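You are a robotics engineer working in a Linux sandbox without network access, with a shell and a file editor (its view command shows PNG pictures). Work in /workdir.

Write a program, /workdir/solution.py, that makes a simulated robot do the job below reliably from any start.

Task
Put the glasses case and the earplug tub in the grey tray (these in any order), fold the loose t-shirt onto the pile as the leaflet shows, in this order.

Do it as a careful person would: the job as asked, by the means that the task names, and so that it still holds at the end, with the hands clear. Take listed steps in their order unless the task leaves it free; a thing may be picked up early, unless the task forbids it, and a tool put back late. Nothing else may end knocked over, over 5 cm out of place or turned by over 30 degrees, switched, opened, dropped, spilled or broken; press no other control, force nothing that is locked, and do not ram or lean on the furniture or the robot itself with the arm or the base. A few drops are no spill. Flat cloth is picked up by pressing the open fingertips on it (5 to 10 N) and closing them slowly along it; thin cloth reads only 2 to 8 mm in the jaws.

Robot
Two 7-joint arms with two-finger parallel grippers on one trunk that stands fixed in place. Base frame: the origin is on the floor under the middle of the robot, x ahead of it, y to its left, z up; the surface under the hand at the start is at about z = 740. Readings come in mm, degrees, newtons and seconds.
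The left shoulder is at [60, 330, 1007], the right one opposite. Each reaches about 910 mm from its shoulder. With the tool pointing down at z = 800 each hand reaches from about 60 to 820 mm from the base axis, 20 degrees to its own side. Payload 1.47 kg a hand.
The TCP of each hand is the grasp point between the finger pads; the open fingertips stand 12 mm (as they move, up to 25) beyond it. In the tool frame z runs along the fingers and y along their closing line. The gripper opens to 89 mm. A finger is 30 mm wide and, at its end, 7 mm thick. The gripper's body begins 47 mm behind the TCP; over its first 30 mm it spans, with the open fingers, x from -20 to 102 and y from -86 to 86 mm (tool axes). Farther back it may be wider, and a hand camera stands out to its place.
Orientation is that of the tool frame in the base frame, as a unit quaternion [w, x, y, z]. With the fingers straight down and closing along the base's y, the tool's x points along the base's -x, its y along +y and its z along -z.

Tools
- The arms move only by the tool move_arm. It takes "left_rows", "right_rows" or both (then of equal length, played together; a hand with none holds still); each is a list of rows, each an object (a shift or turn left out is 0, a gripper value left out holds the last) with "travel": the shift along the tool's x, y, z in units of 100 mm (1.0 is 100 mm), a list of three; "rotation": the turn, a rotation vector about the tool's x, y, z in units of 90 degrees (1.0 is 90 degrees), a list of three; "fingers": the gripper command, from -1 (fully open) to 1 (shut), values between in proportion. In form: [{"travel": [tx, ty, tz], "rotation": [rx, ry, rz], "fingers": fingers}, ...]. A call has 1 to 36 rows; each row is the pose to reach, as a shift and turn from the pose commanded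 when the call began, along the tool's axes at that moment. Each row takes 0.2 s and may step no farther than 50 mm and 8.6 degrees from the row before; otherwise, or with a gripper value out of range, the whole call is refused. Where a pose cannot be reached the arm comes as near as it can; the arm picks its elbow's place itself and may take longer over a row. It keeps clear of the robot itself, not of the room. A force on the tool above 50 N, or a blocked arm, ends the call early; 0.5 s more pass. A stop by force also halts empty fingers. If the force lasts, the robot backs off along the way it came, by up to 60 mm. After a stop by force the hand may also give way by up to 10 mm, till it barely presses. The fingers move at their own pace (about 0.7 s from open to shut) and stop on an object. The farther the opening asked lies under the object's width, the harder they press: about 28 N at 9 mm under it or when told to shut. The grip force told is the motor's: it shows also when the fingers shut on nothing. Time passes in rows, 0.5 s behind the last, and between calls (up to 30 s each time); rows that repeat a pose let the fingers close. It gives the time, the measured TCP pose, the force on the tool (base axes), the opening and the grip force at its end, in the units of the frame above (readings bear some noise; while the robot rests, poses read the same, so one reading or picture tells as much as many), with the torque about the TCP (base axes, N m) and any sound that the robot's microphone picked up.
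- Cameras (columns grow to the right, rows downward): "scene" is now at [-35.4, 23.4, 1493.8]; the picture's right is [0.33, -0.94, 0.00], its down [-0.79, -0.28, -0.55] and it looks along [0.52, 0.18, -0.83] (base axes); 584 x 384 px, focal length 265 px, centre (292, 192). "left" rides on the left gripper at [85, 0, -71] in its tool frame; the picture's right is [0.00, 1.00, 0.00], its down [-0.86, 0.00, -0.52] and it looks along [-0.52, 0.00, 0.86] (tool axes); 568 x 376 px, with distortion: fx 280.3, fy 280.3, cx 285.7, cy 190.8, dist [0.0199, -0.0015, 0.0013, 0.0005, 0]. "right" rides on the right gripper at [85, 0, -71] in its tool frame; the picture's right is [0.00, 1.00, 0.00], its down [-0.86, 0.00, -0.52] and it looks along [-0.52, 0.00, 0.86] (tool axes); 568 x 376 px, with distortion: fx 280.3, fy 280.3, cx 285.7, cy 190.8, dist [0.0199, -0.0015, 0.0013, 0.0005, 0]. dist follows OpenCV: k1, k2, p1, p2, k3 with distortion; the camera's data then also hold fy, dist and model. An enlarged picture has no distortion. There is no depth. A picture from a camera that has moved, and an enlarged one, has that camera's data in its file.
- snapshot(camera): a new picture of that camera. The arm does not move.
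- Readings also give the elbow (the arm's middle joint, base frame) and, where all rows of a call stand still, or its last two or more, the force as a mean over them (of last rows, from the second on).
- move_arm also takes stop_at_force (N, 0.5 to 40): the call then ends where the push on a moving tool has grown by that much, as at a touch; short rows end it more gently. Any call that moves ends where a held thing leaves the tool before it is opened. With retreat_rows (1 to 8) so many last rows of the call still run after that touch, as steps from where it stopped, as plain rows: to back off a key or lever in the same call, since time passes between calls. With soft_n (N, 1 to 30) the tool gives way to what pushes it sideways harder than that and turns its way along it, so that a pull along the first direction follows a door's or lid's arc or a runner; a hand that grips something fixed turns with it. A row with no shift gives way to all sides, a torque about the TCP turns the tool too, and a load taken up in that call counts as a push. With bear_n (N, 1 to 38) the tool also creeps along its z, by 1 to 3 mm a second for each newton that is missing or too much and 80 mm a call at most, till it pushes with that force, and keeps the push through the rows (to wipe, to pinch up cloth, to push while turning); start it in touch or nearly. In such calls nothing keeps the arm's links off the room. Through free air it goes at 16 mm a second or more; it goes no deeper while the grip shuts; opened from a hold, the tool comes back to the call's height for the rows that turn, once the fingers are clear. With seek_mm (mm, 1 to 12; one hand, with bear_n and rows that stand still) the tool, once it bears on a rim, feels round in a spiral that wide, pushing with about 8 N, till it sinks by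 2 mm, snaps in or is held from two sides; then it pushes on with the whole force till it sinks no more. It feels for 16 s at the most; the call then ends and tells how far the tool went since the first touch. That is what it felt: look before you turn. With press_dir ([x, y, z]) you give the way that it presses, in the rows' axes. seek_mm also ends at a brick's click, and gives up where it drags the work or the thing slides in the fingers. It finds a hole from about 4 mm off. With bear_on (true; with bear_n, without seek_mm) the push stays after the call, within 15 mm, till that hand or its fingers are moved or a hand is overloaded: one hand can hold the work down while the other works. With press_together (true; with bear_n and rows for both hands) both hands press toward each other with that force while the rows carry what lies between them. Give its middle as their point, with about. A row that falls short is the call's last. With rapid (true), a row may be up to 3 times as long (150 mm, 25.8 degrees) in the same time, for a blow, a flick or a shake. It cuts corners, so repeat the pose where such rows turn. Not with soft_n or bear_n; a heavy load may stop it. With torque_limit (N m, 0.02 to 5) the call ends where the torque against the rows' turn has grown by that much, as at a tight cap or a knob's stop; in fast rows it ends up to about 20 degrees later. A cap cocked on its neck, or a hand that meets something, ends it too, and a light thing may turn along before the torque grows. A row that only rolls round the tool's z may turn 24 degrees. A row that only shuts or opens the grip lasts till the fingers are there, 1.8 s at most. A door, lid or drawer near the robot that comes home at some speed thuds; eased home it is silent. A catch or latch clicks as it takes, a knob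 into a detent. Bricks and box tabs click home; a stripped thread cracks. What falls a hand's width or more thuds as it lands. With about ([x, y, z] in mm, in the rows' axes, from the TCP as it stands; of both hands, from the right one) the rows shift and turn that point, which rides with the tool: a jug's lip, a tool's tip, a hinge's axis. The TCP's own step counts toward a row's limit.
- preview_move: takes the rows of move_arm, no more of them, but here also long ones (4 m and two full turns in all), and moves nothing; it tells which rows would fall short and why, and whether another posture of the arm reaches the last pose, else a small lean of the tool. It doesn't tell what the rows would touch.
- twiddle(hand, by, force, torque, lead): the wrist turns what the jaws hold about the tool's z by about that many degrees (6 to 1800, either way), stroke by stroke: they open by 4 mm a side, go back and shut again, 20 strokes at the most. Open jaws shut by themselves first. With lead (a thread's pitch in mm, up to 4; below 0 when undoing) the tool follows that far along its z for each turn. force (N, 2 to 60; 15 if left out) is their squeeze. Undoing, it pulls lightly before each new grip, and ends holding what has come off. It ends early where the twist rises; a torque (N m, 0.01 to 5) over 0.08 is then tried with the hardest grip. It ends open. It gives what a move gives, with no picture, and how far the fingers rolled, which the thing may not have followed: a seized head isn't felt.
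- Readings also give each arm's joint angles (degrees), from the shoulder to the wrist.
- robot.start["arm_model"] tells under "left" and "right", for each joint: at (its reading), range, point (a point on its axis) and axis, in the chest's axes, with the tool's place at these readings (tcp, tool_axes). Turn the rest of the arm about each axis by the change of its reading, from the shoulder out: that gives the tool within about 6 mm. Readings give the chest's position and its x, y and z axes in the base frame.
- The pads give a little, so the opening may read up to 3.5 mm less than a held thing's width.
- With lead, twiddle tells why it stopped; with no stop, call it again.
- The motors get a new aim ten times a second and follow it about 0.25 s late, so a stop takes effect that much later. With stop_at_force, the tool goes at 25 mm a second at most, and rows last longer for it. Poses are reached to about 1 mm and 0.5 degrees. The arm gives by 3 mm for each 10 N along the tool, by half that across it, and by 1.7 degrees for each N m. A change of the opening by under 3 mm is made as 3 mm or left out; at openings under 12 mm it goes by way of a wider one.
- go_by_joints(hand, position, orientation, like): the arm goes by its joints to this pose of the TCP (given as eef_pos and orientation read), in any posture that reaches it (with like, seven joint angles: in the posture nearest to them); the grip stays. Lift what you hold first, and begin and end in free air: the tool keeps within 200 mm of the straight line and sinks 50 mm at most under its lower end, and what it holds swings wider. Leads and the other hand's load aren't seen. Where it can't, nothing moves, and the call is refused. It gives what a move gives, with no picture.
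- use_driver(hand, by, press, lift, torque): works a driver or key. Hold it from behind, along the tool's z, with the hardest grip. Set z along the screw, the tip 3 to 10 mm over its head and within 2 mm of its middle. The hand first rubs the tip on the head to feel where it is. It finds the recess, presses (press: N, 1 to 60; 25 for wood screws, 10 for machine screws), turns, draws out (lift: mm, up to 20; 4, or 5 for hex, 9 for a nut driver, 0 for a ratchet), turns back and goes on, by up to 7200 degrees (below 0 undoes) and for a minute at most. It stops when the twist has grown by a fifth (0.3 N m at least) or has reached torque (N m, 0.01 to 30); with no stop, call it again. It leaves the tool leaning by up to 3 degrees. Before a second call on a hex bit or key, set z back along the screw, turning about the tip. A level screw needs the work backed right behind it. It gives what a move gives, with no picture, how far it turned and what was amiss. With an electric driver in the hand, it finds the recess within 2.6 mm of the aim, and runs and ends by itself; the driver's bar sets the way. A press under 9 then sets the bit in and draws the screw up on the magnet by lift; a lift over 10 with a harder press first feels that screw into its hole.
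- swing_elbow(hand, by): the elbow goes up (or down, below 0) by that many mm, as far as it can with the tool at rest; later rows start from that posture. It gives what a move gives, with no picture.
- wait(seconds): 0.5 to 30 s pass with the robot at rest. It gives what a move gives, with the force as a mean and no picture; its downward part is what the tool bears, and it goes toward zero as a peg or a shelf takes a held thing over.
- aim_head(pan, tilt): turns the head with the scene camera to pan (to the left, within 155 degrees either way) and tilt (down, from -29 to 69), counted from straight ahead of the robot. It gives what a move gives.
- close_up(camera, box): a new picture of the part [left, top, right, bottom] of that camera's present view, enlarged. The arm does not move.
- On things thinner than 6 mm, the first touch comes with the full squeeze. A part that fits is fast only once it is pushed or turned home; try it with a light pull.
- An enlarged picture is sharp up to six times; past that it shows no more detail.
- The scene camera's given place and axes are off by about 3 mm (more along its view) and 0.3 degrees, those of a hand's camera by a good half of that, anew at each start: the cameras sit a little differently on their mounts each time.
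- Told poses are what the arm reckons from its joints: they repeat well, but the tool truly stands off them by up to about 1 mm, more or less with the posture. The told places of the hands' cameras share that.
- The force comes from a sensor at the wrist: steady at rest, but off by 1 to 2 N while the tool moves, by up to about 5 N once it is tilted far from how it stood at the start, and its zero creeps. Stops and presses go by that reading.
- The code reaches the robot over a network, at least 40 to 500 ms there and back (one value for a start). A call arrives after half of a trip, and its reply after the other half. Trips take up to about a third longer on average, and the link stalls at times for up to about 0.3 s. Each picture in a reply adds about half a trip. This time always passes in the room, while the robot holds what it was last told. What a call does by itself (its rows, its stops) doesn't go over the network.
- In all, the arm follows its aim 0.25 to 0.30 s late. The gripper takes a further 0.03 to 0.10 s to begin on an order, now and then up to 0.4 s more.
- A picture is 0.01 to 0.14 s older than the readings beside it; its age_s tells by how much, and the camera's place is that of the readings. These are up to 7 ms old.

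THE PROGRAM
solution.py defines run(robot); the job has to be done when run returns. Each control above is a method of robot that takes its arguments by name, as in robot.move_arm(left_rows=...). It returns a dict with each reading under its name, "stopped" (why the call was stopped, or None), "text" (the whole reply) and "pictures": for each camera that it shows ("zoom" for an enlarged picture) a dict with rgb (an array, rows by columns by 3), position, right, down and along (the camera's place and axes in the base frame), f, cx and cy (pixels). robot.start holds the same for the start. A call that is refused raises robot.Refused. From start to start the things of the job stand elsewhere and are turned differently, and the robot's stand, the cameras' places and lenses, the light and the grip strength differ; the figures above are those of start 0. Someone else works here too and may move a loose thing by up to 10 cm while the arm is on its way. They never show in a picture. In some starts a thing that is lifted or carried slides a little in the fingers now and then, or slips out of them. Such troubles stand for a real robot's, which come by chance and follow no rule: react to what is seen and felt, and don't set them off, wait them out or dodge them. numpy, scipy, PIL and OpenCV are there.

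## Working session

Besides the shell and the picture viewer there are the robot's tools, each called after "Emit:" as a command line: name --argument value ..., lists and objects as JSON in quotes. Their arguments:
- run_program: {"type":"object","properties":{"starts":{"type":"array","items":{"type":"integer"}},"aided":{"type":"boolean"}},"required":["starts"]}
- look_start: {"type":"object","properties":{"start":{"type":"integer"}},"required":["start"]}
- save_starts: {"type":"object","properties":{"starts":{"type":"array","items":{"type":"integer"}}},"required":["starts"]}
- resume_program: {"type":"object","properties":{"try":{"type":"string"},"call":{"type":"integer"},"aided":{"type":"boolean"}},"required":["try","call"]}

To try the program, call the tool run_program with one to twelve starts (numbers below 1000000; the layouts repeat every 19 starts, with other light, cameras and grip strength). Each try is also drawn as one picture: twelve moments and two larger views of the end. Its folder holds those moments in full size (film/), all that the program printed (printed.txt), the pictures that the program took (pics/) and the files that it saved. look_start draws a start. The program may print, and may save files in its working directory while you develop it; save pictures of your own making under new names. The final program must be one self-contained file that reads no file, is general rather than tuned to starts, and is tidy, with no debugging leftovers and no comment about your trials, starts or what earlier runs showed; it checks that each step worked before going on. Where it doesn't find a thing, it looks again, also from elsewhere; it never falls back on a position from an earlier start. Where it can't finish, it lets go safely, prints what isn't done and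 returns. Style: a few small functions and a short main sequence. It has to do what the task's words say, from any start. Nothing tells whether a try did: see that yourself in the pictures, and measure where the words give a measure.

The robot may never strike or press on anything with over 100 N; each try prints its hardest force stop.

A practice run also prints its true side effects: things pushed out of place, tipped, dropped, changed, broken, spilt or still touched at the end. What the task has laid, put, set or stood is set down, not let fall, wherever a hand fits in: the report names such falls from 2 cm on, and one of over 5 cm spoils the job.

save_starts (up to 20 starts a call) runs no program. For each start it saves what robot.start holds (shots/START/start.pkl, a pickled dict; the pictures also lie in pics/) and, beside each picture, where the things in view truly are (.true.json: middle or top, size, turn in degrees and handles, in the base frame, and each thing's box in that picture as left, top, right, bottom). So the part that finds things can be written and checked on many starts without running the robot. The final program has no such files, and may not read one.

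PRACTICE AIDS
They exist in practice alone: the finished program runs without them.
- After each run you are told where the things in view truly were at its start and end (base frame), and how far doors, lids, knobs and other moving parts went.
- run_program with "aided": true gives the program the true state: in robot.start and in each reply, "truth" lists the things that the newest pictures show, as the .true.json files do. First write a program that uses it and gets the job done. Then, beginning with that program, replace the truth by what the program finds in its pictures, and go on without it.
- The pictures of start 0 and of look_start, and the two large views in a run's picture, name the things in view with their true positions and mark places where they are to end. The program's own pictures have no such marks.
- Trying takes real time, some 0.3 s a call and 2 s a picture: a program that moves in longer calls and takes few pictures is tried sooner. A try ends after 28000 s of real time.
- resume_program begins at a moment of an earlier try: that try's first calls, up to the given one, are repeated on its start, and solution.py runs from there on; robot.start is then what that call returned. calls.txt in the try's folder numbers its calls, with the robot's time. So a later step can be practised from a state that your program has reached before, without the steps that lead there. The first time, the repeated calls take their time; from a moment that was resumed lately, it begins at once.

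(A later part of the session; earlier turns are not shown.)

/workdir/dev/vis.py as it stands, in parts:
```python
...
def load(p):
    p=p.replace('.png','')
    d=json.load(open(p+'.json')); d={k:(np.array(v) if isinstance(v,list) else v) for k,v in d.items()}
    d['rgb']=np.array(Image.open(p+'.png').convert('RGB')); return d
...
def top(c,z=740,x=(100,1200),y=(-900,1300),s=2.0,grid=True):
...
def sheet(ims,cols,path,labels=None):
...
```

```bash
cd /workdir; ls; ls dev dev/src runs; cat dev/src/a_head.py; cat dev/src/b_vision.py
```

```text
dev
pics
runs
shots
solution.py
start0
dev:
kin.py
lib0.py
pics.py
src
t_vis.py
tops.py
vis.py

dev/src:
a_head.py
b_vision.py

runs:
002_start0
003_start0
004_start0
005_start0
006_start0
007_start0
008_start0
009_start0
010_start0
011_start0
012_start0
013_start0
014_start0
015_start0
016_start1
016_start2
016_start3
017_start0
018_start0
019_start0
020_start0
021_start0
022_start0
023_start0
024_start0
024_start1
024_start10
024_start13
024_start14
024_start17
024_start2
024_start3
024_start4
024_start5
024_start6
024_start8
"""Puts the earplug tub and the glasses case in the tray, then folds the loose t-shirt onto the pile.

Lengths are in mm and angles in degrees, in the base frame. The shirt is folded on the free part of the
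table, left of the pile, with its collar to the left.
"""
from collections import namedtuple

import cv2
import numpy as np
from scipy.ndimage import binary_fill_holes, map_coordinates
from scipy.optimize import least_squares
from scipy.spatial.transform import Rotation

LEFT, RIGHT = HANDS = ("left", "right")
TABLE_Z, PILE_Z = 740.0, 779.0
PILE_LENGTH, PILE_WIDTH = 372.0, 286.0
TRAY_LENGTH, TRAY_WIDTH, TRAY_RIM_Z, TRAY_FLOOR_Z = 260.0, 120.0, 770.0, 744.0

# One half of the flat shirt's outline, as (distance from the collar, distance from the middle line).
NECK, SHOULDER, SLEEVE, CUFF, ARMPIT, HEM = np.array(
    [[0, 77], [59, 210], [188, 358], [299, 289], [284, 240], [682, 236]], float)


class Setback(Exception):
    """A step did not work out; the message says what was seen or felt."""


def unit(angle):
    return np.array([np.cos(np.radians(angle)), np.sin(np.radians(angle))])


def bearing(vector):
    return np.degrees(np.arctan2(vector[1], vector[0]))


def nearest_turn(angle, to, period=360):
    return to + (angle - to + period / 2) % period - period / 2


class Frame(namedtuple("Frame", "origin angle")):
    """A place and a direction on the table; its points are given as (along, to the left)."""

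    def axes(self):
        return np.array([unit(self.angle), unit(self.angle + 90)])

    def at(self, points):
        return self.origin + np.asarray(points, float) @ self.axes()

    def local(self, points):
        return (np.asarray(points, float) - self.origin) @ self.axes().T


# ---------------------------------------------------------------- seeing

CELL = 2.0
GRID = np.stack(np.meshgrid(np.arange(60, 1160, CELL), np.arange(-700, 1200, CELL), indexing="ij"), -1)


def project(picture, points):
    """Pixel positions of points in the base frame."""
    rays = points - picture["position"]
    depth = np.maximum(rays @ picture["along"], 1.0)
    x = np.clip(rays @ picture["right"] / depth, -2, 2)
    y = np.clip(rays @ picture["down"] / depth, -2, 2)
    k1, k2, p1, p2, k3 = picture.get("dist", np.zeros(5))
    r2 = x * x + y * y
    radial = 1 + r2 * (k1 + r2 * (k2 + r2 * k3))
    x, y = x * radial + 2 * p1 * x * y + p2 * (r2 + 2 * x * x), y * radial + p1 * (r2 + 2 * y * y) + 2 * p2 * x * y
    return np.stack([picture["cx"] + picture["f"] * x, picture["cy"] + picture.get("fy", picture["f"]) * y], -1)


def from_above(picture, z):
    """The picture's colours on the table grid, as if all lay at height z; black where it doesn't see."""
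    pixels = project(picture, np.dstack([GRID, np.full(GRID.shape[:2], z)])).astype(np.float32) - 0.5
    smooth = cv2.GaussianBlur(picture["rgb"].astype(np.float32), (0, 0), 0.7)
    return np.moveaxis(cv2.remap(smooth, pixels, None, cv2.INTER_LINEAR), -1, 0)


def is_orange(r, g, b):
    return (r > 40) & (g < 0.72 * r) & (b < 0.56 * r)


def is_blue(r, g, b):
    return (b > 35) & (r < 0.62 * b) & (g < 0.9 * b)


def is_green(r, g, b):
    return (g > 35) & (r < 0.78 * g) & (b < 0.82 * g)


def is_dark_grey(r, g, b):
    bright, dim = np.maximum.reduce([r, g, b]), np.minimum.reduce([r, g, b])
    grey = (bright > 0) & (dim > 0.65 * bright)
    return grey & (g < 0.68 * np.median(g[grey])) if grey.any() else grey


def within(frame, along, across):
    """Mask of a rectangle in a frame, given by its two ranges."""
    a, b = np.moveaxis(frame.local(GRID), -1, 0)
    return (a > along[0]) & (a < along[1]) & (b > across[0]) & (b < across[1])


def near(point, radius):
    return np.linalg.norm(GRID - point, axis=-1) < radius


def morph(mask, operation, size):
    kernel = cv2.getStructuringElement(cv2.MORPH_ELLIPSE, (int(size / CELL) | 1,) * 2)
    return cv2.morphologyEx(mask.astype(np.uint8), operation, kernel) > 0


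def largest(mask):
    """The largest patch of a mask, with its holes filled."""
    count, labels, stats, _ = cv2.connectedComponentsWithStats(mask.astype(np.uint8))
    if count < 2:
        return mask
    return binary_fill_holes(labels == 1 + np.argmax(stats[1:, cv2.CC_STAT_AREA]))


def area(mask):
    return mask.sum() * CELL ** 2


def footprint(picture, colour, low, high):
    """Where an upright thing of that colour stands that reaches from height low to height high."""
    return colour(*from_above(picture, low)) & colour(*from_above(picture, high))


def bounding_box(mask):
    """Frame in the middle of a mask's smallest rectangle, along its long side; and its length and width."""
    middle, (length, width), angle = cv2.minAreaRect(GRID[mask].astype(np.float32))
    if length < width:
        length, width, angle = width, length, angle + 90
    return Frame(np.array(middle), angle), length + CELL, width + CELL


def corner(mask, direction):
    """The mask's outermost corner in a direction, as a frame that points into the mask."""
    points = GRID[mask]
    if len(points) < 100:
        raise Setback("no cloth where a corner should be")
    height = points @ unit(direction)
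    tip = points[height > height.max() - 1.5].mean(0)
    return Frame(tip, bearing(points[np.linalg.norm(points - tip, axis=1) < 50].mean(0) - tip))


def trace(*corners):
    """Points about 12 mm apart along a chain of corners."""
    return np.vstack([np.linspace(p, q, int(np.linalg.norm(np.subtract(q, p)) / 12) + 1, endpoint=False)
                      for p, q in zip(corners, corners[1:])])


def fit_outline(mask, outline, guesses):
    """The frame in which an outline lies best on the mask's edge, and the share of it within 12 mm of that."""
    inside = mask.astype(np.uint8)
    depth = cv2.distanceTransform(inside, cv2.DIST_L2, 5) - cv2.distanceTransform(1 - inside, cv2.DIST_L2, 5)
    depth = CELL * (depth - 0.5 * np.sign(depth))

    def gaps(p):
        cells = (Frame(p[:2], p[2]).at(outline) - GRID[0, 0]) / CELL
        return map_coordinates(depth, cells.T, order=1, mode="nearest", output=float)

    def refine(guess):
        p = np.array([*guess.origin, guess.angle])
        for scale in (30, 5):
            result = least_squares(gaps, p, loss="cauchy", f_scale=scale, x_scale=[1, 1, 0.2], max_nfev=40)
            p = result.x
        return result

    best = min(map(refine, guesses), key=lambda result: result.cost)
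    return Frame(best.x[:2], best.x[2]), np.mean(np.abs(best.fun) < 12)


def find_pile(picture):
    """Frame in the middle of the pile, pointing to its collar."""
    solid = morph(footprint(picture, is_orange, TABLE_Z + 10, PILE_Z - 3), cv2.MORPH_OPEN, 6)
    solid = binary_fill_holes(morph(solid, cv2.MORPH_CLOSE, 14)).astype(np.float32)
    cover = [cv2.blur(solid, (int((PILE_WIDTH + rim) / CELL), int((PILE_LENGTH + rim) / CELL))) for rim in (-20, 40)]
    middle = GRID[np.unravel_index(np.argmax(cover[0] - 0.7 * cover[1]), solid.shape)]
    x, y = PILE_LENGTH / 2, PILE_WIDTH / 2
    outline = trace((x - 45, y), (-x, y), (-x, -y), (x - 45, -y))
    pile, match = fit_outline(solid > 0, outline, [Frame(middle, angle) for angle in (-12, 0, 12)])
    return pile if match > 0.6 else None


def find_table_edge(picture, pile):
    """The x of the table's near edge: the step from dark to light beside the pile."""
    beside = np.abs(np.abs(GRID[0, :, 1] - pile.origin[1]) - 230) < 60
    step = np.gradient(np.median(from_above(picture, TABLE_Z)[1][:, beside], axis=1))
    xs = GRID[:, 0, 0]
    return xs[np.argmax(step * (xs > 140) * (xs < pile.origin[0] - 100))]


def find_tray(picture, edge):
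    """Frame in the middle of the tray, along it and pointing left."""
    def filled(r, g, b):
        return is_dark_grey(r, g, b) | is_green(r, g, b) | is_blue(r, g, b)

    on_table = (GRID[..., 0] > edge + 20) & (GRID[..., 0] < edge + 660)
    solid = morph(footprint(picture, filled, TABLE_Z + 4, TRAY_RIM_Z) & on_table, cv2.MORPH_CLOSE, 12)
    count, labels = cv2.connectedComponents(morph(binary_fill_holes(solid), cv2.MORPH_OPEN, 50).astype(np.uint8))
    for label in range(1, count):
        tray, length, width = bounding_box(labels == label)
        if abs(length - TRAY_LENGTH) < 25 and abs(width - TRAY_WIDTH) < 22:
            return Frame(tray.origin, nearest_turn(tray.angle, 90, 180))
    return None


Thing = namedtuple("Thing", "name colour low high length width place")
TUB = Thing("earplug tub", is_green, 26, 34, 50, 50, 84)
CASE = Thing("glasses case", is_blue, 10, 33, 148, 53, -36)


def find_thing(picture, thing, floor):
    """Frame in the middle of a thing that stands at height floor; its colour shows from low to high above that."""
    solid = largest(morph(footprint(picture, thing.colour, floor + thing.low, floor + thing.high), cv2.MORPH_CLOSE, 14))
    if area(solid) < 0.35 * thing.length * thing.width:
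        return None
    return bounding_box(solid)[0]
```

```bash
cd /workdir; cat dev/lib0.py; cat dev/t_vis.py; cat dev/vis.py dev/pics.py dev/tops.py
```

```text
import numpy as np, cv2, pickle, time
from scipy.spatial.transform import Rotation as Rot, Slerp
HANDS=("left","right")
def down(yaw=0.0, pitch=0.0, roll=0.0):
    return Rot.from_euler("z",yaw,degrees=True)*Rot.from_euler("y",pitch,degrees=True)*Rot.from_euler("x",roll,degrees=True)*Rot.from_quat([0,1,0,0])
class Rig:
    def __init__(s, robot):
        s.robot=robot; s.last=robot.start; s.grip={h:(-1.0 if robot.start[h+"_gripper_width"]>60 else 1.0) for h in HANDS}
    def pose(s,h):
        w,x,y,z=s.last[h+"_orientation"]
        return np.array(s.last[h+"_eef_pos"],float), Rot.from_quat([x,y,z,w])
    def play(s, paths, **kw):
        n=max(len(p) for p in paths.values()); paths={h:p+[p[-1]]*(n-len(p)) for h,p in paths.items()}
        i=0; again=0
        while i<n:
            args={}; j=min(n,i+36)
            for h,p in paths.items():
                p0,R0=s.pose(h); rows=[]
                for q,R,g in p[i:j]:
                    rows.append({"travel":(R0.inv().apply(q-p0)/100).tolist(),"rotation":((R0.inv()*R).as_rotvec(degrees=True)/90).tolist(),"fingers":float(g)})
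                    s.grip[h]=g
                args[h+"_rows"]=rows
            s.last=s.robot.move_arm(**args,**kw)
            odd=[l for l in s.last["text"].split("\n") if not l.startswith(("t:","left_","right_","chest","head","left joints allow","right joints allow"))]
            if odd: print("   NOTE",odd)
            if s.last["stopped"]: print("STOPPED",s.last["stopped"]); break
            if "out of reach" in s.last["text"]: joints(s); raise RuntimeError('reach')
            miss=[sum(np.linalg.norm(s.pose(h)[0]-p[k][0]) for h,p in paths.items()) for k in range(i,j)]
            if miss[-1]>25 and "bear_n" not in kw and "stop_at_force" not in kw and again<2 and min(miss)<miss[-1]-10:
                i+=int(np.argmin(miss)); again+=1; print("   cut short; on from row",i)
            else: i=j
        return s.last
    def go(s, step=40, turn=7.5, grip=None, kw={}, **goals):
        paths={}; n=1
        for h,(q,R) in goals.items():
            p0,R0=s.pose(h)
            n=max(n,int(np.ceil(np.linalg.norm(np.array(q)-p0)/step)),int(np.ceil(np.degrees((R0.inv()*R).magnitude())/turn)))
        for h,(q,R) in goals.items():
            p0,R0=s.pose(h); rv=(R0.inv()*R).as_rotvec(); g=s.grip[h] if grip is None else grip
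            paths[h]=[(p0+(np.array(q)-p0)*k/n,R0*Rot.from_rotvec(rv*k/n),g) for k in range(1,n+1)]
        return s.play(paths,**kw)
def fing(w): return 1-2*w/89.0
def brief(a,tag=""):
    s=f"[{tag}] t={a['t']} rt={time.time()-T0:.0f} "
    for h in HANDS: s+=f"| {h[0]} {a[h+'_eef_pos']} F{a[h+'_force']} w{a[h+'_gripper_width']} g{a[h+'_gripper_force']} "
    print(s, a["stopped"] or "")
def shirt(a):
    t=a.get("truth") or []
    if isinstance(t,dict): t=t.get("things",t)
    for x in t:
        if "own_corners" in x: print("   shirt",{k:v for k,v in x.items() if k in("own_corners","neck","top_z","lies_open")}); return x
def pinch(r, w=45, force=7, z=772, rows=3, **at):
    r.go(grip=fing(w),**{h:([p[0],p[1],z+60],R) for h,(p,R) in at.items()})
    r.go(**{h:([p[0],p[1],z],R) for h,(p,R) in at.items()})
    brief(r.last,"above")
    r.play({h:[(*r.pose(h),fing(w))]*8 for h in at},bear_n=force); brief(r.last,"bear")
    r.play({h:[(*r.pose(h),g) for g in list(np.linspace(fing(w),1,rows))+[1,1]] for h in at},bear_n=force); brief(r.last,"shut")
def look(r,cam="scene"):
    a=r.robot.snapshot(camera=cam); shirt(a); return a["pictures"][cam]
T0=time.time()
def resume(robot):
    r=Rig(robot); r.last=robot.wait(seconds=0.5)
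    for h in HANDS: r.grip[h]=1 if r.last[h+"_gripper_width"]<25 else fing(r.last[h+"_gripper_width"])
    return r
def via(r,h,pts,step=35,turn=7.5,g=None):
    p,R=r.pose(h); out=[]; g=r.grip[h] if g is None else g
    for q,S in pts:
        q=np.array(q,float); rv=(R.inv()*S).as_rotvec()
        n=max(1,int(np.ceil(np.linalg.norm(q-p)/step)),int(np.ceil(np.degrees(np.linalg.norm(rv))/turn)))
        out+=[(p+(q-p)*k/n,R*Rot.from_rotvec(rv*k/n),g) for k in range(1,n+1)]; p,R=q,S
    return out
def both(r,pts,step=35,turn=7.5,**kw):
    cur={h:r.pose(h) for h in HANDS}; out={h:[] for h in HANDS}
    for goal in pts:
        goal=dict(zip(HANDS,[(np.array(q,float),S) for q,S in goal]))
        n=max(max(1,int(np.ceil(np.linalg.norm(goal[h][0]-cur[h][0])/step)),int(np.ceil(np.degrees((cur[h][1].inv()*goal[h][1]).magnitude())/turn))) for h in HANDS)
        for h in HANDS:
            p,R=cur[h]; q,S=goal[h]; rv=(R.inv()*S).as_rotvec()
            out[h]+=[(p+(q-p)*k/n,R*Rot.from_rotvec(rv*k/n),r.grip[h]) for k in range(1,n+1)]
        cur=goal
    return r.play(out,**kw)
def lean(yaw,tilt,az):
    a=np.radians(az); return Rot.from_rotvec(np.radians(tilt)*np.array([np.sin(a),-np.cos(a),0]))*down(yaw)
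def tipped(x,y,z,R):
    "pose whose shut fingertips are at x,y,z"
    return (np.array([x,y,z])-24*R.apply([0,0,1]),R)
def pinch2(r, w=45, force=7, z=748, rows=3, **at):
    paths={}
    for h,(p,R) in at.items():
        edge=9*np.linalg.norm(R.apply([0,0,1])[:2])
        paths[h]=via(r,h,[tipped(p[0],p[1],z+70,R),tipped(p[0],p[1],z+edge,R)],step=45,g=fing(w))
    r.play(paths); brief(r.last,"above")
    r.play({h:[(*r.pose(h),fing(w))]*5 for h in at},bear_n=force); brief(r.last,"bear")
    r.play({h:[(*r.pose(h),g) for g in np.linspace(fing(w),1,rows+1)[1:]] for h in at},bear_n=force); brief(r.last,"shut")
def span(r): 
    s=shirt(r.robot.snapshot(camera="scene")); c=np.array(s["own_corners"]); n=np.array(s["neck"])
    print("   hemA-neck",np.linalg.norm(c[0]-n).round(),"hemB-neck",np.linalg.norm(c[1]-n).round(),"hemA-slA",np.linalg.norm(c[0]-c[3]).round(),"hem",np.linalg.norm(c[0]-c[1]).round(),"span",np.linalg.norm(c[2]-c[3]).round())
T=lambda t,az=0,yaw=180: lean(yaw,t,az)
def pinch3(r, w=45, force=7, z=748, steps=5, **at):
    paths={}
    for h,(p,R) in at.items():
        edge=9*np.linalg.norm(R.apply([0,0,1])[:2])
        paths[h]=via(r,h,[tipped(p[0],p[1],z+70,R),tipped(p[0],p[1],z+edge,R)],step=45,g=fing(w))
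    r.play(paths); brief(r.last,"above")
    r.play({h:[(*r.pose(h),fing(w))]*5 for h in at},bear_n=force); brief(r.last,"bear")
    r.play({h:[(*r.pose(h),g) for g in np.linspace(fing(w),1,steps+1)[1:]] for h in at}); brief(r.last,"shut")
def drape(total,h,mu=0.35):
    s=np.linspace(0,total-1,400); a=mu*(total-s)
    return np.interp(h,np.sqrt(a*a+s*s)-a,total-s+a*np.arcsinh(s/a))
def proj(c,P):
    d=np.asarray(P,float)-c['position']; z=d@c['along']
    return np.stack([c['cx']+c['f']*(d@c['right'])/z,c['cy']+c['f']*(d@c['down'])/z],-1)
def zoom(r,cam,x,y,z=745):
    uv=proj(cam,[[a,b,z] for a in x for b in y]); lo=uv.min(0).clip(0,[583,383]); hi=uv.max(0).clip(0,[583,383])
    a=r.robot.close_up(camera="scene",box=[int(lo[0]),int(lo[1]),int(hi[0]),int(hi[1])]); return a["pictures"]["zoom"]
def mv(r,h,pts,g=None,step=45,turn=8.4,**kw): return r.play({h:via(r,h,pts,step=step,turn=turn,g=g)},**kw)
def jgo(r,h,p,R):
    s=1 if h=="right" else -1
    d=np.array(p)-200*R.apply([0,0,1])-[60,-330*s,1007]; az=np.degrees(np.arctan2(d[1],d[0])); D=np.hypot(d[0],d[1])
    xx=R.apply([1,0,0]); zz=R.apply([0,0,1]); u=xx+zz*0
    roll=(np.degrees(np.arctan2(u[1],u[0]))-az+180)%360-180
    like=[s*az,np.interp(D,[300,700],[-25,55]),0,np.interp(D,[300,700],[130,30]),0,80,-s*roll]
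    x,y,z,w=R.as_quat()
    r.last=r.robot.go_by_joints(hand=h,position=[float(v) for v in p],orientation=[w,x,y,z],like=[float(v) for v in like])
    print("  jgo",h,np.round(like),r.last[h+"_joint angles"],r.last["t"])
def joints(r): print("   J",r.last["left_joint angles"],r.last["right_joint angles"])
import sys,glob,pickle,time; sys.path.insert(0,'/workdir/dev')
exec(open('/workdir/dev/src/a_head.py').read()+open('/workdir/dev/src/b_vision.py').read())
np.set_printoptions(precision=1,suppress=True)
for p in sorted(glob.glob('/workdir/runs/024_*/views.pkl')):
    v=pickle.load(open(p,'rb')); t=v['truth']; t=t['things'] if isinstance(t,dict) else t
    d={}
    for x in t: d.setdefault(x['name'],x)
    t0=time.time(); out=p.split('/')[-2][9:]
    for k in ('scene','pile'):
        pile=find_pile(v[k]); e=find_table_edge(v[k],pile); tray=find_tray(v[k],e); tp=d['folded work t-shirt']
        out+=f" |{k} pile {pile.origin-tp['centre'][:2]} {pile.angle-tp['yaw']-90:.1f} e {e:.0f} tray "+(f"{tray.origin-d['grey tray inside']['top'][:2]} {tray.angle:.0f}" if tray else "NONE")
    for k in ('pile','hand'):
      for th in (CASE,TUB):
        f=find_thing(v[th.name if k=='hand' else k],th,PILE_Z); out+=f" {th.name[0]}{f.origin-d[th.name]['centre'][:2]}"+(f"{nearest_turn(f.angle-d[th.name]['yaw'],0,180):.0f}" if th is CASE else "")
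    print(out,round(time.time()-t0,1))
import numpy as np, cv2, json
from PIL import Image
def load(p):
    p=p.replace('.png','')
    d=json.load(open(p+'.json')); d={k:(np.array(v) if isinstance(v,list) else v) for k,v in d.items()}
    d['rgb']=np.array(Image.open(p+'.png').convert('RGB')); return d
def project(c,P):
    d=np.asarray(P,float)-c['position']; z=d@c['along']; z=np.where(z>1,z,np.nan)
    x=d@c['right']/z; y=d@c['down']/z
    if 'dist' in c:
        k1,k2,p1,p2,k3=c['dist']; r2=x*x+y*y; r2=np.where(r2<4,r2,np.nan); s=1+k1*r2+k2*r2*r2+k3*r2**3
        x,y=x*s+2*p1*x*y+p2*(r2+2*x*x), y*s+p1*(r2+2*y*y)+2*p2*x*y
    return np.stack([c['cx']+c['f']*x,c['cy']+c.get('fy',c['f'])*y],-1)
def top(c,z=740,x=(100,1200),y=(-900,1300),s=2.0,grid=True):
    X,Y=np.meshgrid(np.arange(x[1],x[0],-s),np.arange(y[1],y[0],-s),indexing='ij')
    uv=np.nan_to_num(project(c,np.stack([X,Y,np.full_like(X,z)],-1)),nan=-10).astype(np.float32)-0.5
    im=cv2.remap(c['rgb'],uv[...,0],uv[...,1],cv2.INTER_CUBIC)
    if grid:
        o=im.copy()
        for gx in range(int(np.ceil(x[0]/100))*100,int(x[1]),100):
            r=int((x[1]-gx)/s); cv2.line(o,(0,r),(im.shape[1],r),(0,255,255),1)
        for gy in range(int(np.ceil(y[0]/100))*100,int(y[1]),100):
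            r=int((y[1]-gy)/s); cv2.line(o,(r,0),(r,im.shape[0]),(0,255,255),1)
        im=cv2.addWeighted(im,0.75,o,0.25,0)
        for gx in range(int(np.ceil(x[0]/100))*100,int(x[1]),100):
            cv2.putText(im,str(gx),(0,int((x[1]-gx)/s)),0,0.4,(0,0,255),1)
        for gy in range(int(np.ceil(y[0]/100))*100,int(y[1]),100):
            cv2.putText(im,str(gy),(int((y[1]-gy)/s),10),0,0.4,(0,0,255),1)
    return im
def sheet(ims,cols,path,labels=None):
    h=max(i.shape[0] for i in ims); w=max(i.shape[1] for i in ims); rows=-(-len(ims)//cols)
    S=np.zeros((rows*h,cols*w,3),np.uint8)
    for k,i in enumerate(ims):
        i=np.ascontiguousarray(i).copy()
        if labels: cv2.putText(i,str(labels[k]),(4,i.shape[0]-6),0,0.5,(255,255,0),1)
        S[k//cols*h:k//cols*h+i.shape[0],k%cols*w:k%cols*w+i.shape[1]]=i
    Image.fromarray(S).save(path)
import sys,glob; sys.path.insert(0,'/workdir/dev')
from vis import *
run=sys.argv[1]; p=glob.glob(f'/workdir/runs/{run}*')[0]+'/pics/'
names=sorted(f.split('/')[-1][:-4] for f in glob.glob(p+'*.png'))
sel=[n for n in names if not n.startswith('000')]
if len(sys.argv)>2: sel=eval('sel['+sys.argv[2]+']')
print(sel)
cols=2 if len(sel)<=4 else 3
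sheet([load(p+n)['rgb'] for n in sel],cols,'/tmp/a.png',sel)
import sys,glob; sys.path.insert(0,'/workdir/dev')
from vis import *
run=sys.argv[1]; p=glob.glob(f'/workdir/runs/{run}*')[0]+'/pics/'
names=sorted(f.split('/')[-1][:-4] for f in glob.glob(p+'*.png'))
sel=[n for n in names if not n.startswith('000')]
sel=eval('sel['+sys.argv[2]+']'); sel=[sel] if isinstance(sel,str) else sel
box=eval(sys.argv[3]) if len(sys.argv)>3 else (150,950,-100,900,742,1.25)
print(sel)
ims=[top(load(p+n),z=box[4],x=box[:2],y=box[2:4],s=box[5]) for n in sel]
sheet(ims,min(len(ims),max(1,1800//ims[0].shape[1])),'/tmp/b.png',sel)
```

```bash
cd /workdir; cat shots/0/pics/000_scene.true.json | head -c 2500; echo; cat solution.py | tail -40; python3 - <<'E'
import pickle
v=pickle.load(open('/workdir/runs/024_start0/views.pkl','rb')); print(v.keys()); print(v['truth'])
E
```

```text
{"time_s": 0.0, "things": [{"name": "glasses case", "centre": [378.0, -100.0, 799.0], "size": [148.0, 53.0, 40.0], "yaw": -78.0, "tilt": 0, "foot_top_z": [779.0, 819.0], "box": [353, 211, 407, 236]}, {"name": "grey tray inside", "top": [718.0, -80.0, 744.0], "size": [248.0, 108.0], "yaw": -90.0}, {"name": "earplug tub", "centre": [488.0, -80.0, 796.0], "size": [50.0, 50.0, 34.0], "yaw": -90.0, "tilt": 0, "foot_top_z": [779.0, 813.0], "box": [369, 183, 388, 201]}, {"name": "orange work t-shirt", "centre": [486.0, 316.0, 761.0], "corners": [[323.0, 498.0, 751.0], [512.0, 91.0, 768.0], [566.0, 92.0, 774.0], [564.0, 488.0, 742.0]], "top_z": 815.0, "own_corners": [[383.0, 340.0, 761.0], [433.0, 302.0, 759.0], [383.0, 331.0, 741.0], [348.0, 510.0, 741.0]], "lies_open": 0.25, "neck": [558.0, 447.0, 741.0], "box": [196, 136, 334, 198]}, {"name": "folded work t-shirt", "centre": [452.0, -114.0, 769.0], "size": [286.0, 372.0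, 20.0], "yaw": -89.0, "tilt": 0, "foot_top_z": [760.0, 779.0], "box": [331, 163, 433, 275]}, {"name": "folded work t-shirt", "centre": [469.0, -109.0, 749.0], "size": [286.0, 372.0, 20.0], "yaw": -91.0, "tilt": 0, "foot_top_z": [736.0, 762.0], "box": [327, 171, 419, 276]}]}
        edge=9*np.linalg.norm(R.apply([0,0,1])[:2])
        paths[h]=via(r,h,[tipped(p[0],p[1],z+70,R),tipped(p[0],p[1],z+edge,R)],step=45,g=fing(w))
    r.play(paths); brief(r.last,"above")
    r.play({h:[(*r.pose(h),fing(w))]*5 for h in at},bear_n=force); brief(r.last,"bear")
    r.play({h:[(*r.pose(h),g) for g in np.linspace(fing(w),1,steps+1)[1:]] for h in at}); brief(r.last,"shut")
def drape(total,h,mu=0.35):
    s=np.linspace(0,total-1,400); a=mu*(total-s)
    return np.interp(h,np.sqrt(a*a+s*s)-a,total-s+a*np.arcsinh(s/a))
def proj(c,P):
    d=np.asarray(P,float)-c['position']; z=d@c['along']
    return np.stack([c['cx']+c['f']*(d@c['right'])/z,c['cy']+c['f']*(d@c['down'])/z],-1)
def zoom(r,cam,x,y,z=745):
    uv=proj(cam,[[a,b,z] for a in x for b in y]); lo=uv.min(0).clip(0,[583,383]); hi=uv.max(0).clip(0,[583,383])
    a=r.robot.close_up(camera="scene",box=[int(lo[0]),int(lo[1]),int(hi[0]),int(hi[1])]); return a["pictures"]["zoom"]
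def mv(r,h,pts,g=None,step=45,turn=8.4,**kw): return r.play({h:via(r,h,pts,step=step,turn=turn,g=g)},**kw)
def jgo(r,h,p,R):
    s=1 if h=="right" else -1
    d=np.array(p)-200*R.apply([0,0,1])-[60,-330*s,1007]; az=np.degrees(np.arctan2(d[1],d[0])); D=np.hypot(d[0],d[1])
    xx=R.apply([1,0,0]); zz=R.apply([0,0,1]); u=xx+zz*0
    roll=(np.degrees(np.arctan2(u[1],u[0]))-az+180)%360-180
    like=[s*az,np.interp(D,[300,700],[-25,55]),0,np.interp(D,[300,700],[130,30]),0,80,-s*roll]
    x,y,z,w=R.as_quat()
    r.last=r.robot.go_by_joints(hand=h,position=[float(v) for v in p],orientation=[w,x,y,z],like=[float(v) for v in like])
    print("  jgo",h,np.round(like),r.last[h+"_joint angles"],r.last["t"])
def joints(r): print("   J",r.last["left_joint angles"],r.last["right_joint angles"])
def run(robot):
    r=Rig(robot); out={}
    jgo(r,"right",[450,-250,1050],down(-170)); jgo(r,"left",[450,400,1050],down(190))
    both(r,[[([280,700,1080],down(220)),([280,-480,1150],down(-200))]],step=48); joints(r)
    robot.aim_head(pan=15,tilt=52)
    a=robot.snapshot(camera="scene"); cam=a["pictures"]["scene"]; out["scene"]=cam; out["truth"]=a["truth"]
    t=a["truth"]; t=t["things"] if isinstance(t,dict) else t
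    d={}
    for x in t: d.setdefault(x["name"],x)
    px,py=d["glasses case"]["centre"][0]+74,d["glasses case"]["centre"][1]-14
    out["pile"]=zoom(r,cam,(px-230,px+370),(py-220,py+220),770)
    out["heap"]=zoom(r,cam,(px-230,px+300),(py+130,py+850),750)
    for n,o in (("glasses case",0),("earplug tub",0)):
        c=d[n]["centre"]; mv(r,"right",[([c[0]-10,c[1]+10,930],down(-90))]); out[n]=robot.snapshot(camera="right")["pictures"]["right"]
    pickle.dump(out,open("views.pkl","wb"))
dict_keys(['scene', 'truth', 'pile', 'heap', 'glasses case', 'earplug tub'])
[{'name': 'glasses case', 'centre': [378.0, -100.0, 799.0], 'size': [148.0, 53.0, 40.0], 'yaw': -78.0, 'tilt': 0, 'foot_top_z': [779.0, 819.0]}, {'name': 'grey tray inside', 'top': [718.0, -80.0, 744.0], 'size': [248.0, 108.0], 'yaw': -90.0}, {'name': 'earplug tub', 'centre': [488.0, -80.0, 796.0], 'size': [50.0, 50.0, 34.0], 'yaw': -90.0, 'tilt': 0, 'foot_top_z': [779.0, 813.0]}, {'name': 'orange work t-shirt', 'centre': [486.0, 316.0, 761.0], 'corners': [[323.0, 498.0, 751.0], [512.0, 91.0, 768.0], [566.0, 92.0, 774.0], [564.0, 488.0, 742.0]], 'top_z': 815.0, 'own_corners': [[383.0, 340.0, 761.0], [433.0, 302.0, 759.0], [383.0, 331.0, 741.0], [348.0, 510.0, 741.0]], 'lies_open': 0.25, 'neck': [558.0, 447.0, 741.0]}]
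```

```bash
cd /workdir; python3 - <<'E'
s=open('dev/t_vis.py').read()
s=s.replace("t=v['truth']; t=t['things'] if isinstance(t,dict) else t","import json; t=json.load(open('/workdir/shots/%s/pics/000_scene.true.json'%p.split('/')[-2][9:]))['things']+v['truth']")
s=s.replace("tp=d['folded work t-shirt']","tp=d.get('folded work t-shirt',{'centre':np.array(d['glasses case']['centre'])+[74,-14,0],'yaw':-89})")
open('dev/t_vis.py','w').write(s)
E
ls shots; python3 dev/t_vis.py
```

```text
0
1
10
11
12
13
14
15
16
17
18
2
3
4
5
6
7
8
9
0 |scene pile [13.9  1.4] -1.5 e 252 tray NONE |pile pile [14.5  1.7] -1.4 e 252 tray NONE g[2.7 0.1]-0 e[2. 0.] g[-1.5 -1.2]0 e[-2. -1.] 0.8
1 |scene pile [8.1 1.1] -1.4 e 198 tray NONE |pile pile [9.5 1.6] -1.4 e 198 tray NONE g[-0.3 -1.1]0 e[ 0. -1.] g[2.5 2.8]0 e[3. 3.] 0.9
10 |scene pile [11.6  7.8] -1.3 e 300 tray NONE |pile pile [13.1  8.3] -1.3 e 300 tray NONE g[1.3 5.8]0 e[1. 6.] g[ 0.7 -0.8]0 e[-1. -0.] 0.9
13 |scene pile [13.3  0.8] -1.2 e 302 tray NONE |pile pile [14.2  0.9] -1.2 e 300 tray NONE g[ 3.7 -1.3]0 e[ 4. -1.] g[-1.2  1.2]-0 e[-1.  2.] 0.8
14 |scene pile [4.8 6.1] -1.2 e 192 tray NONE |pile pile [5.2 6.2] -1.1 e 192 tray NONE g[-5.3  3.9]0 e[-6.  4.] g[ 0.2 -0.7]-0 e[ 0. -1.] 0.9
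17 |scene pile [ 0.7 -2.8] -1.2 e 188 tray NONE |pile pile [ 1.2 -3. ] -1.1 e 188 tray NONE g[-9.8 -4. ]0 e[-11.  -5.] g[0.9 0.6]0 e[0.5 0.5] 0.8
2 |scene pile [ 9.1 -2.1] -1.2 e 158 tray NONE |pile pile [ 9.8 -2.2] -1.5 e 346 tray [-9. -4.] 90 g[-2.6 -3.7]0 e[-4. -4.] g[-2.8  0.7]-0 e[-3.  0.] 0.8
3 |scene pile [11.8  8.7] -1.0 e 250 tray NONE |pile pile [13.2  8.8] -1.0 e 250 tray NONE g[1.4 5.6]0 e[0. 6.] g[0.8 0.5]-0 e[0.5 0.5] 0.8
4 |scene pile [10.2  1.1] -0.6 e 198 tray NONE |pile pile [11.1  0.4] -1.0 e 198 tray NONE g[-0.1 -1.7]0 e[-2. -2.] g[0.3 0.9]-0 e[1. 1.] 0.8
5 |scene pile [10.7  5.7] -1.7 e 248 tray NONE |pile pile [11.5  5.9] -1.7 e 248 tray NONE g[0.9 3.7]-0 e[0. 4.] g[ 0.1 -0.8]-0 e[ 0. -1.] 0.8
6 |scene pile [12.1  5.2] -2.4 e 300 tray NONE |pile pile [12.1  6.2] -2.6 e 300 tray NONE g[-1.2  6. ]-0 e[-2.5  6.5] g[-0.3  2.5]-0 e[-1.  2.] 0.8
8 |scene pile [16.6  3.6] -0.8 e 204 tray NONE |pile pile [17.4  3.4] -1.2 e 204 tray NONE g[5.9 0.7]0 e[5.5 1.5] g[-0.3 -0.5]1 e[-1.  0.] 0.8
```

```bash
cd /workdir; cat > /tmp/v1.py <<'E'
import sys,glob,pickle; sys.path.insert(0,'/workdir/dev')
from vis import *
exec(open('/workdir/dev/src/a_head.py').read()+open('/workdir/dev/src/b_vision.py').read())
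ims=[]
for s in (0,2,14,17):
    v=pickle.load(open(f'/workdir/runs/024_start{s}/views.pkl','rb'))
    ims.append(v['pile']['rgb'])
sheet(ims,2,'/tmp/a.png')
E
python3 /tmp/v1.py
```

```text
(no output)
```

View /tmp/a.png

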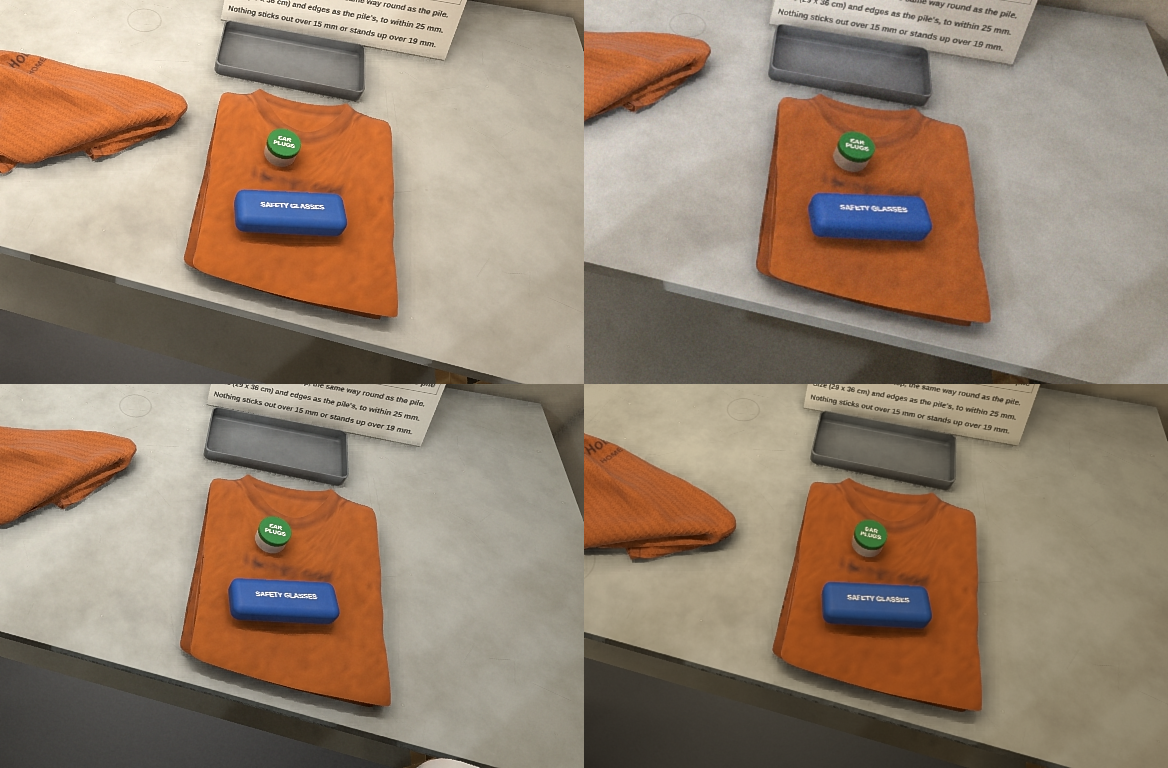

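```bash
cd /workdir; cat > /tmp/v1.py <<'E'
import sys,glob,pickle; sys.path.insert(0,'/workdir/dev')
from vis import *
import vis
ims=[]
for s,(px,py) in ((0,(452,-114)),(17,(402,-105))):
    v=pickle.load(open(f'/workdir/runs/024_start{s}/views.pkl','rb'))
    t=json.load(open(f'/workdir/shots/{s}/pics/000_scene.true.json'))['things']
    f=[x for x in t if x['name'].startswith('folded')]; print(f)
    px,py=f[0]['centre'][:2]
    x=(px-230,px+370); y=(py-220,py+220)
    im=top(v['pile'],z=776,x=x,y=y,s=0.8,grid=False)
    for F,col in zip(f,((0,255,0),(0,0,255))):
        a=np.radians(F['yaw']); R=np.array([[np.cos(a),np.sin(a)],[-np.sin(a),np.cos(a)]])
        c=np.array([[1,1],[1,-1],[-1,-1],[-1,1]])*np.array(F['size'][:2])/2@R+F['centre'][:2]
        cv2.polylines(im,[np.int32([[(y[1]-q[1])/0.8,(x[1]-q[0])/0.8] for q in c])],True,col,1)
    ims.append(im)
sheet(ims,2,'/tmp/a.png')
E
python3 /tmp/v1.py
```

```text
[{'name': 'folded work t-shirt', 'centre': [452.0, -114.0, 769.0], 'size': [286.0, 372.0, 20.0], 'yaw': -89.0, 'tilt': 0, 'foot_top_z': [760.0, 779.0], 'box': [331, 163, 433, 275]}, {'name': 'folded work t-shirt', 'centre': [469.0, -109.0, 749.0], 'size': [286.0, 372.0, 20.0], 'yaw': -91.0, 'tilt': 0, 'foot_top_z': [736.0, 762.0], 'box': [327, 171, 419, 276]}]
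[{'name': 'folded work t-shirt', 'centre': [400.0, -105.0, 769.0], 'size': [286.0, 372.0, 20.0], 'yaw': -89.0, 'tilt': 0, 'foot_top_z': [760.0, 779.0], 'box': [338, 159, 466, 300]}, {'name': 'folded work t-shirt', 'centre': [418.0, -99.0, 749.0], 'size': [286.0, 372.0, 20.0], 'yaw': -91.0, 'tilt': 0, 'foot_top_z': [736.0, 762.0], 'box': [333, 164, 438, 299]}]
```

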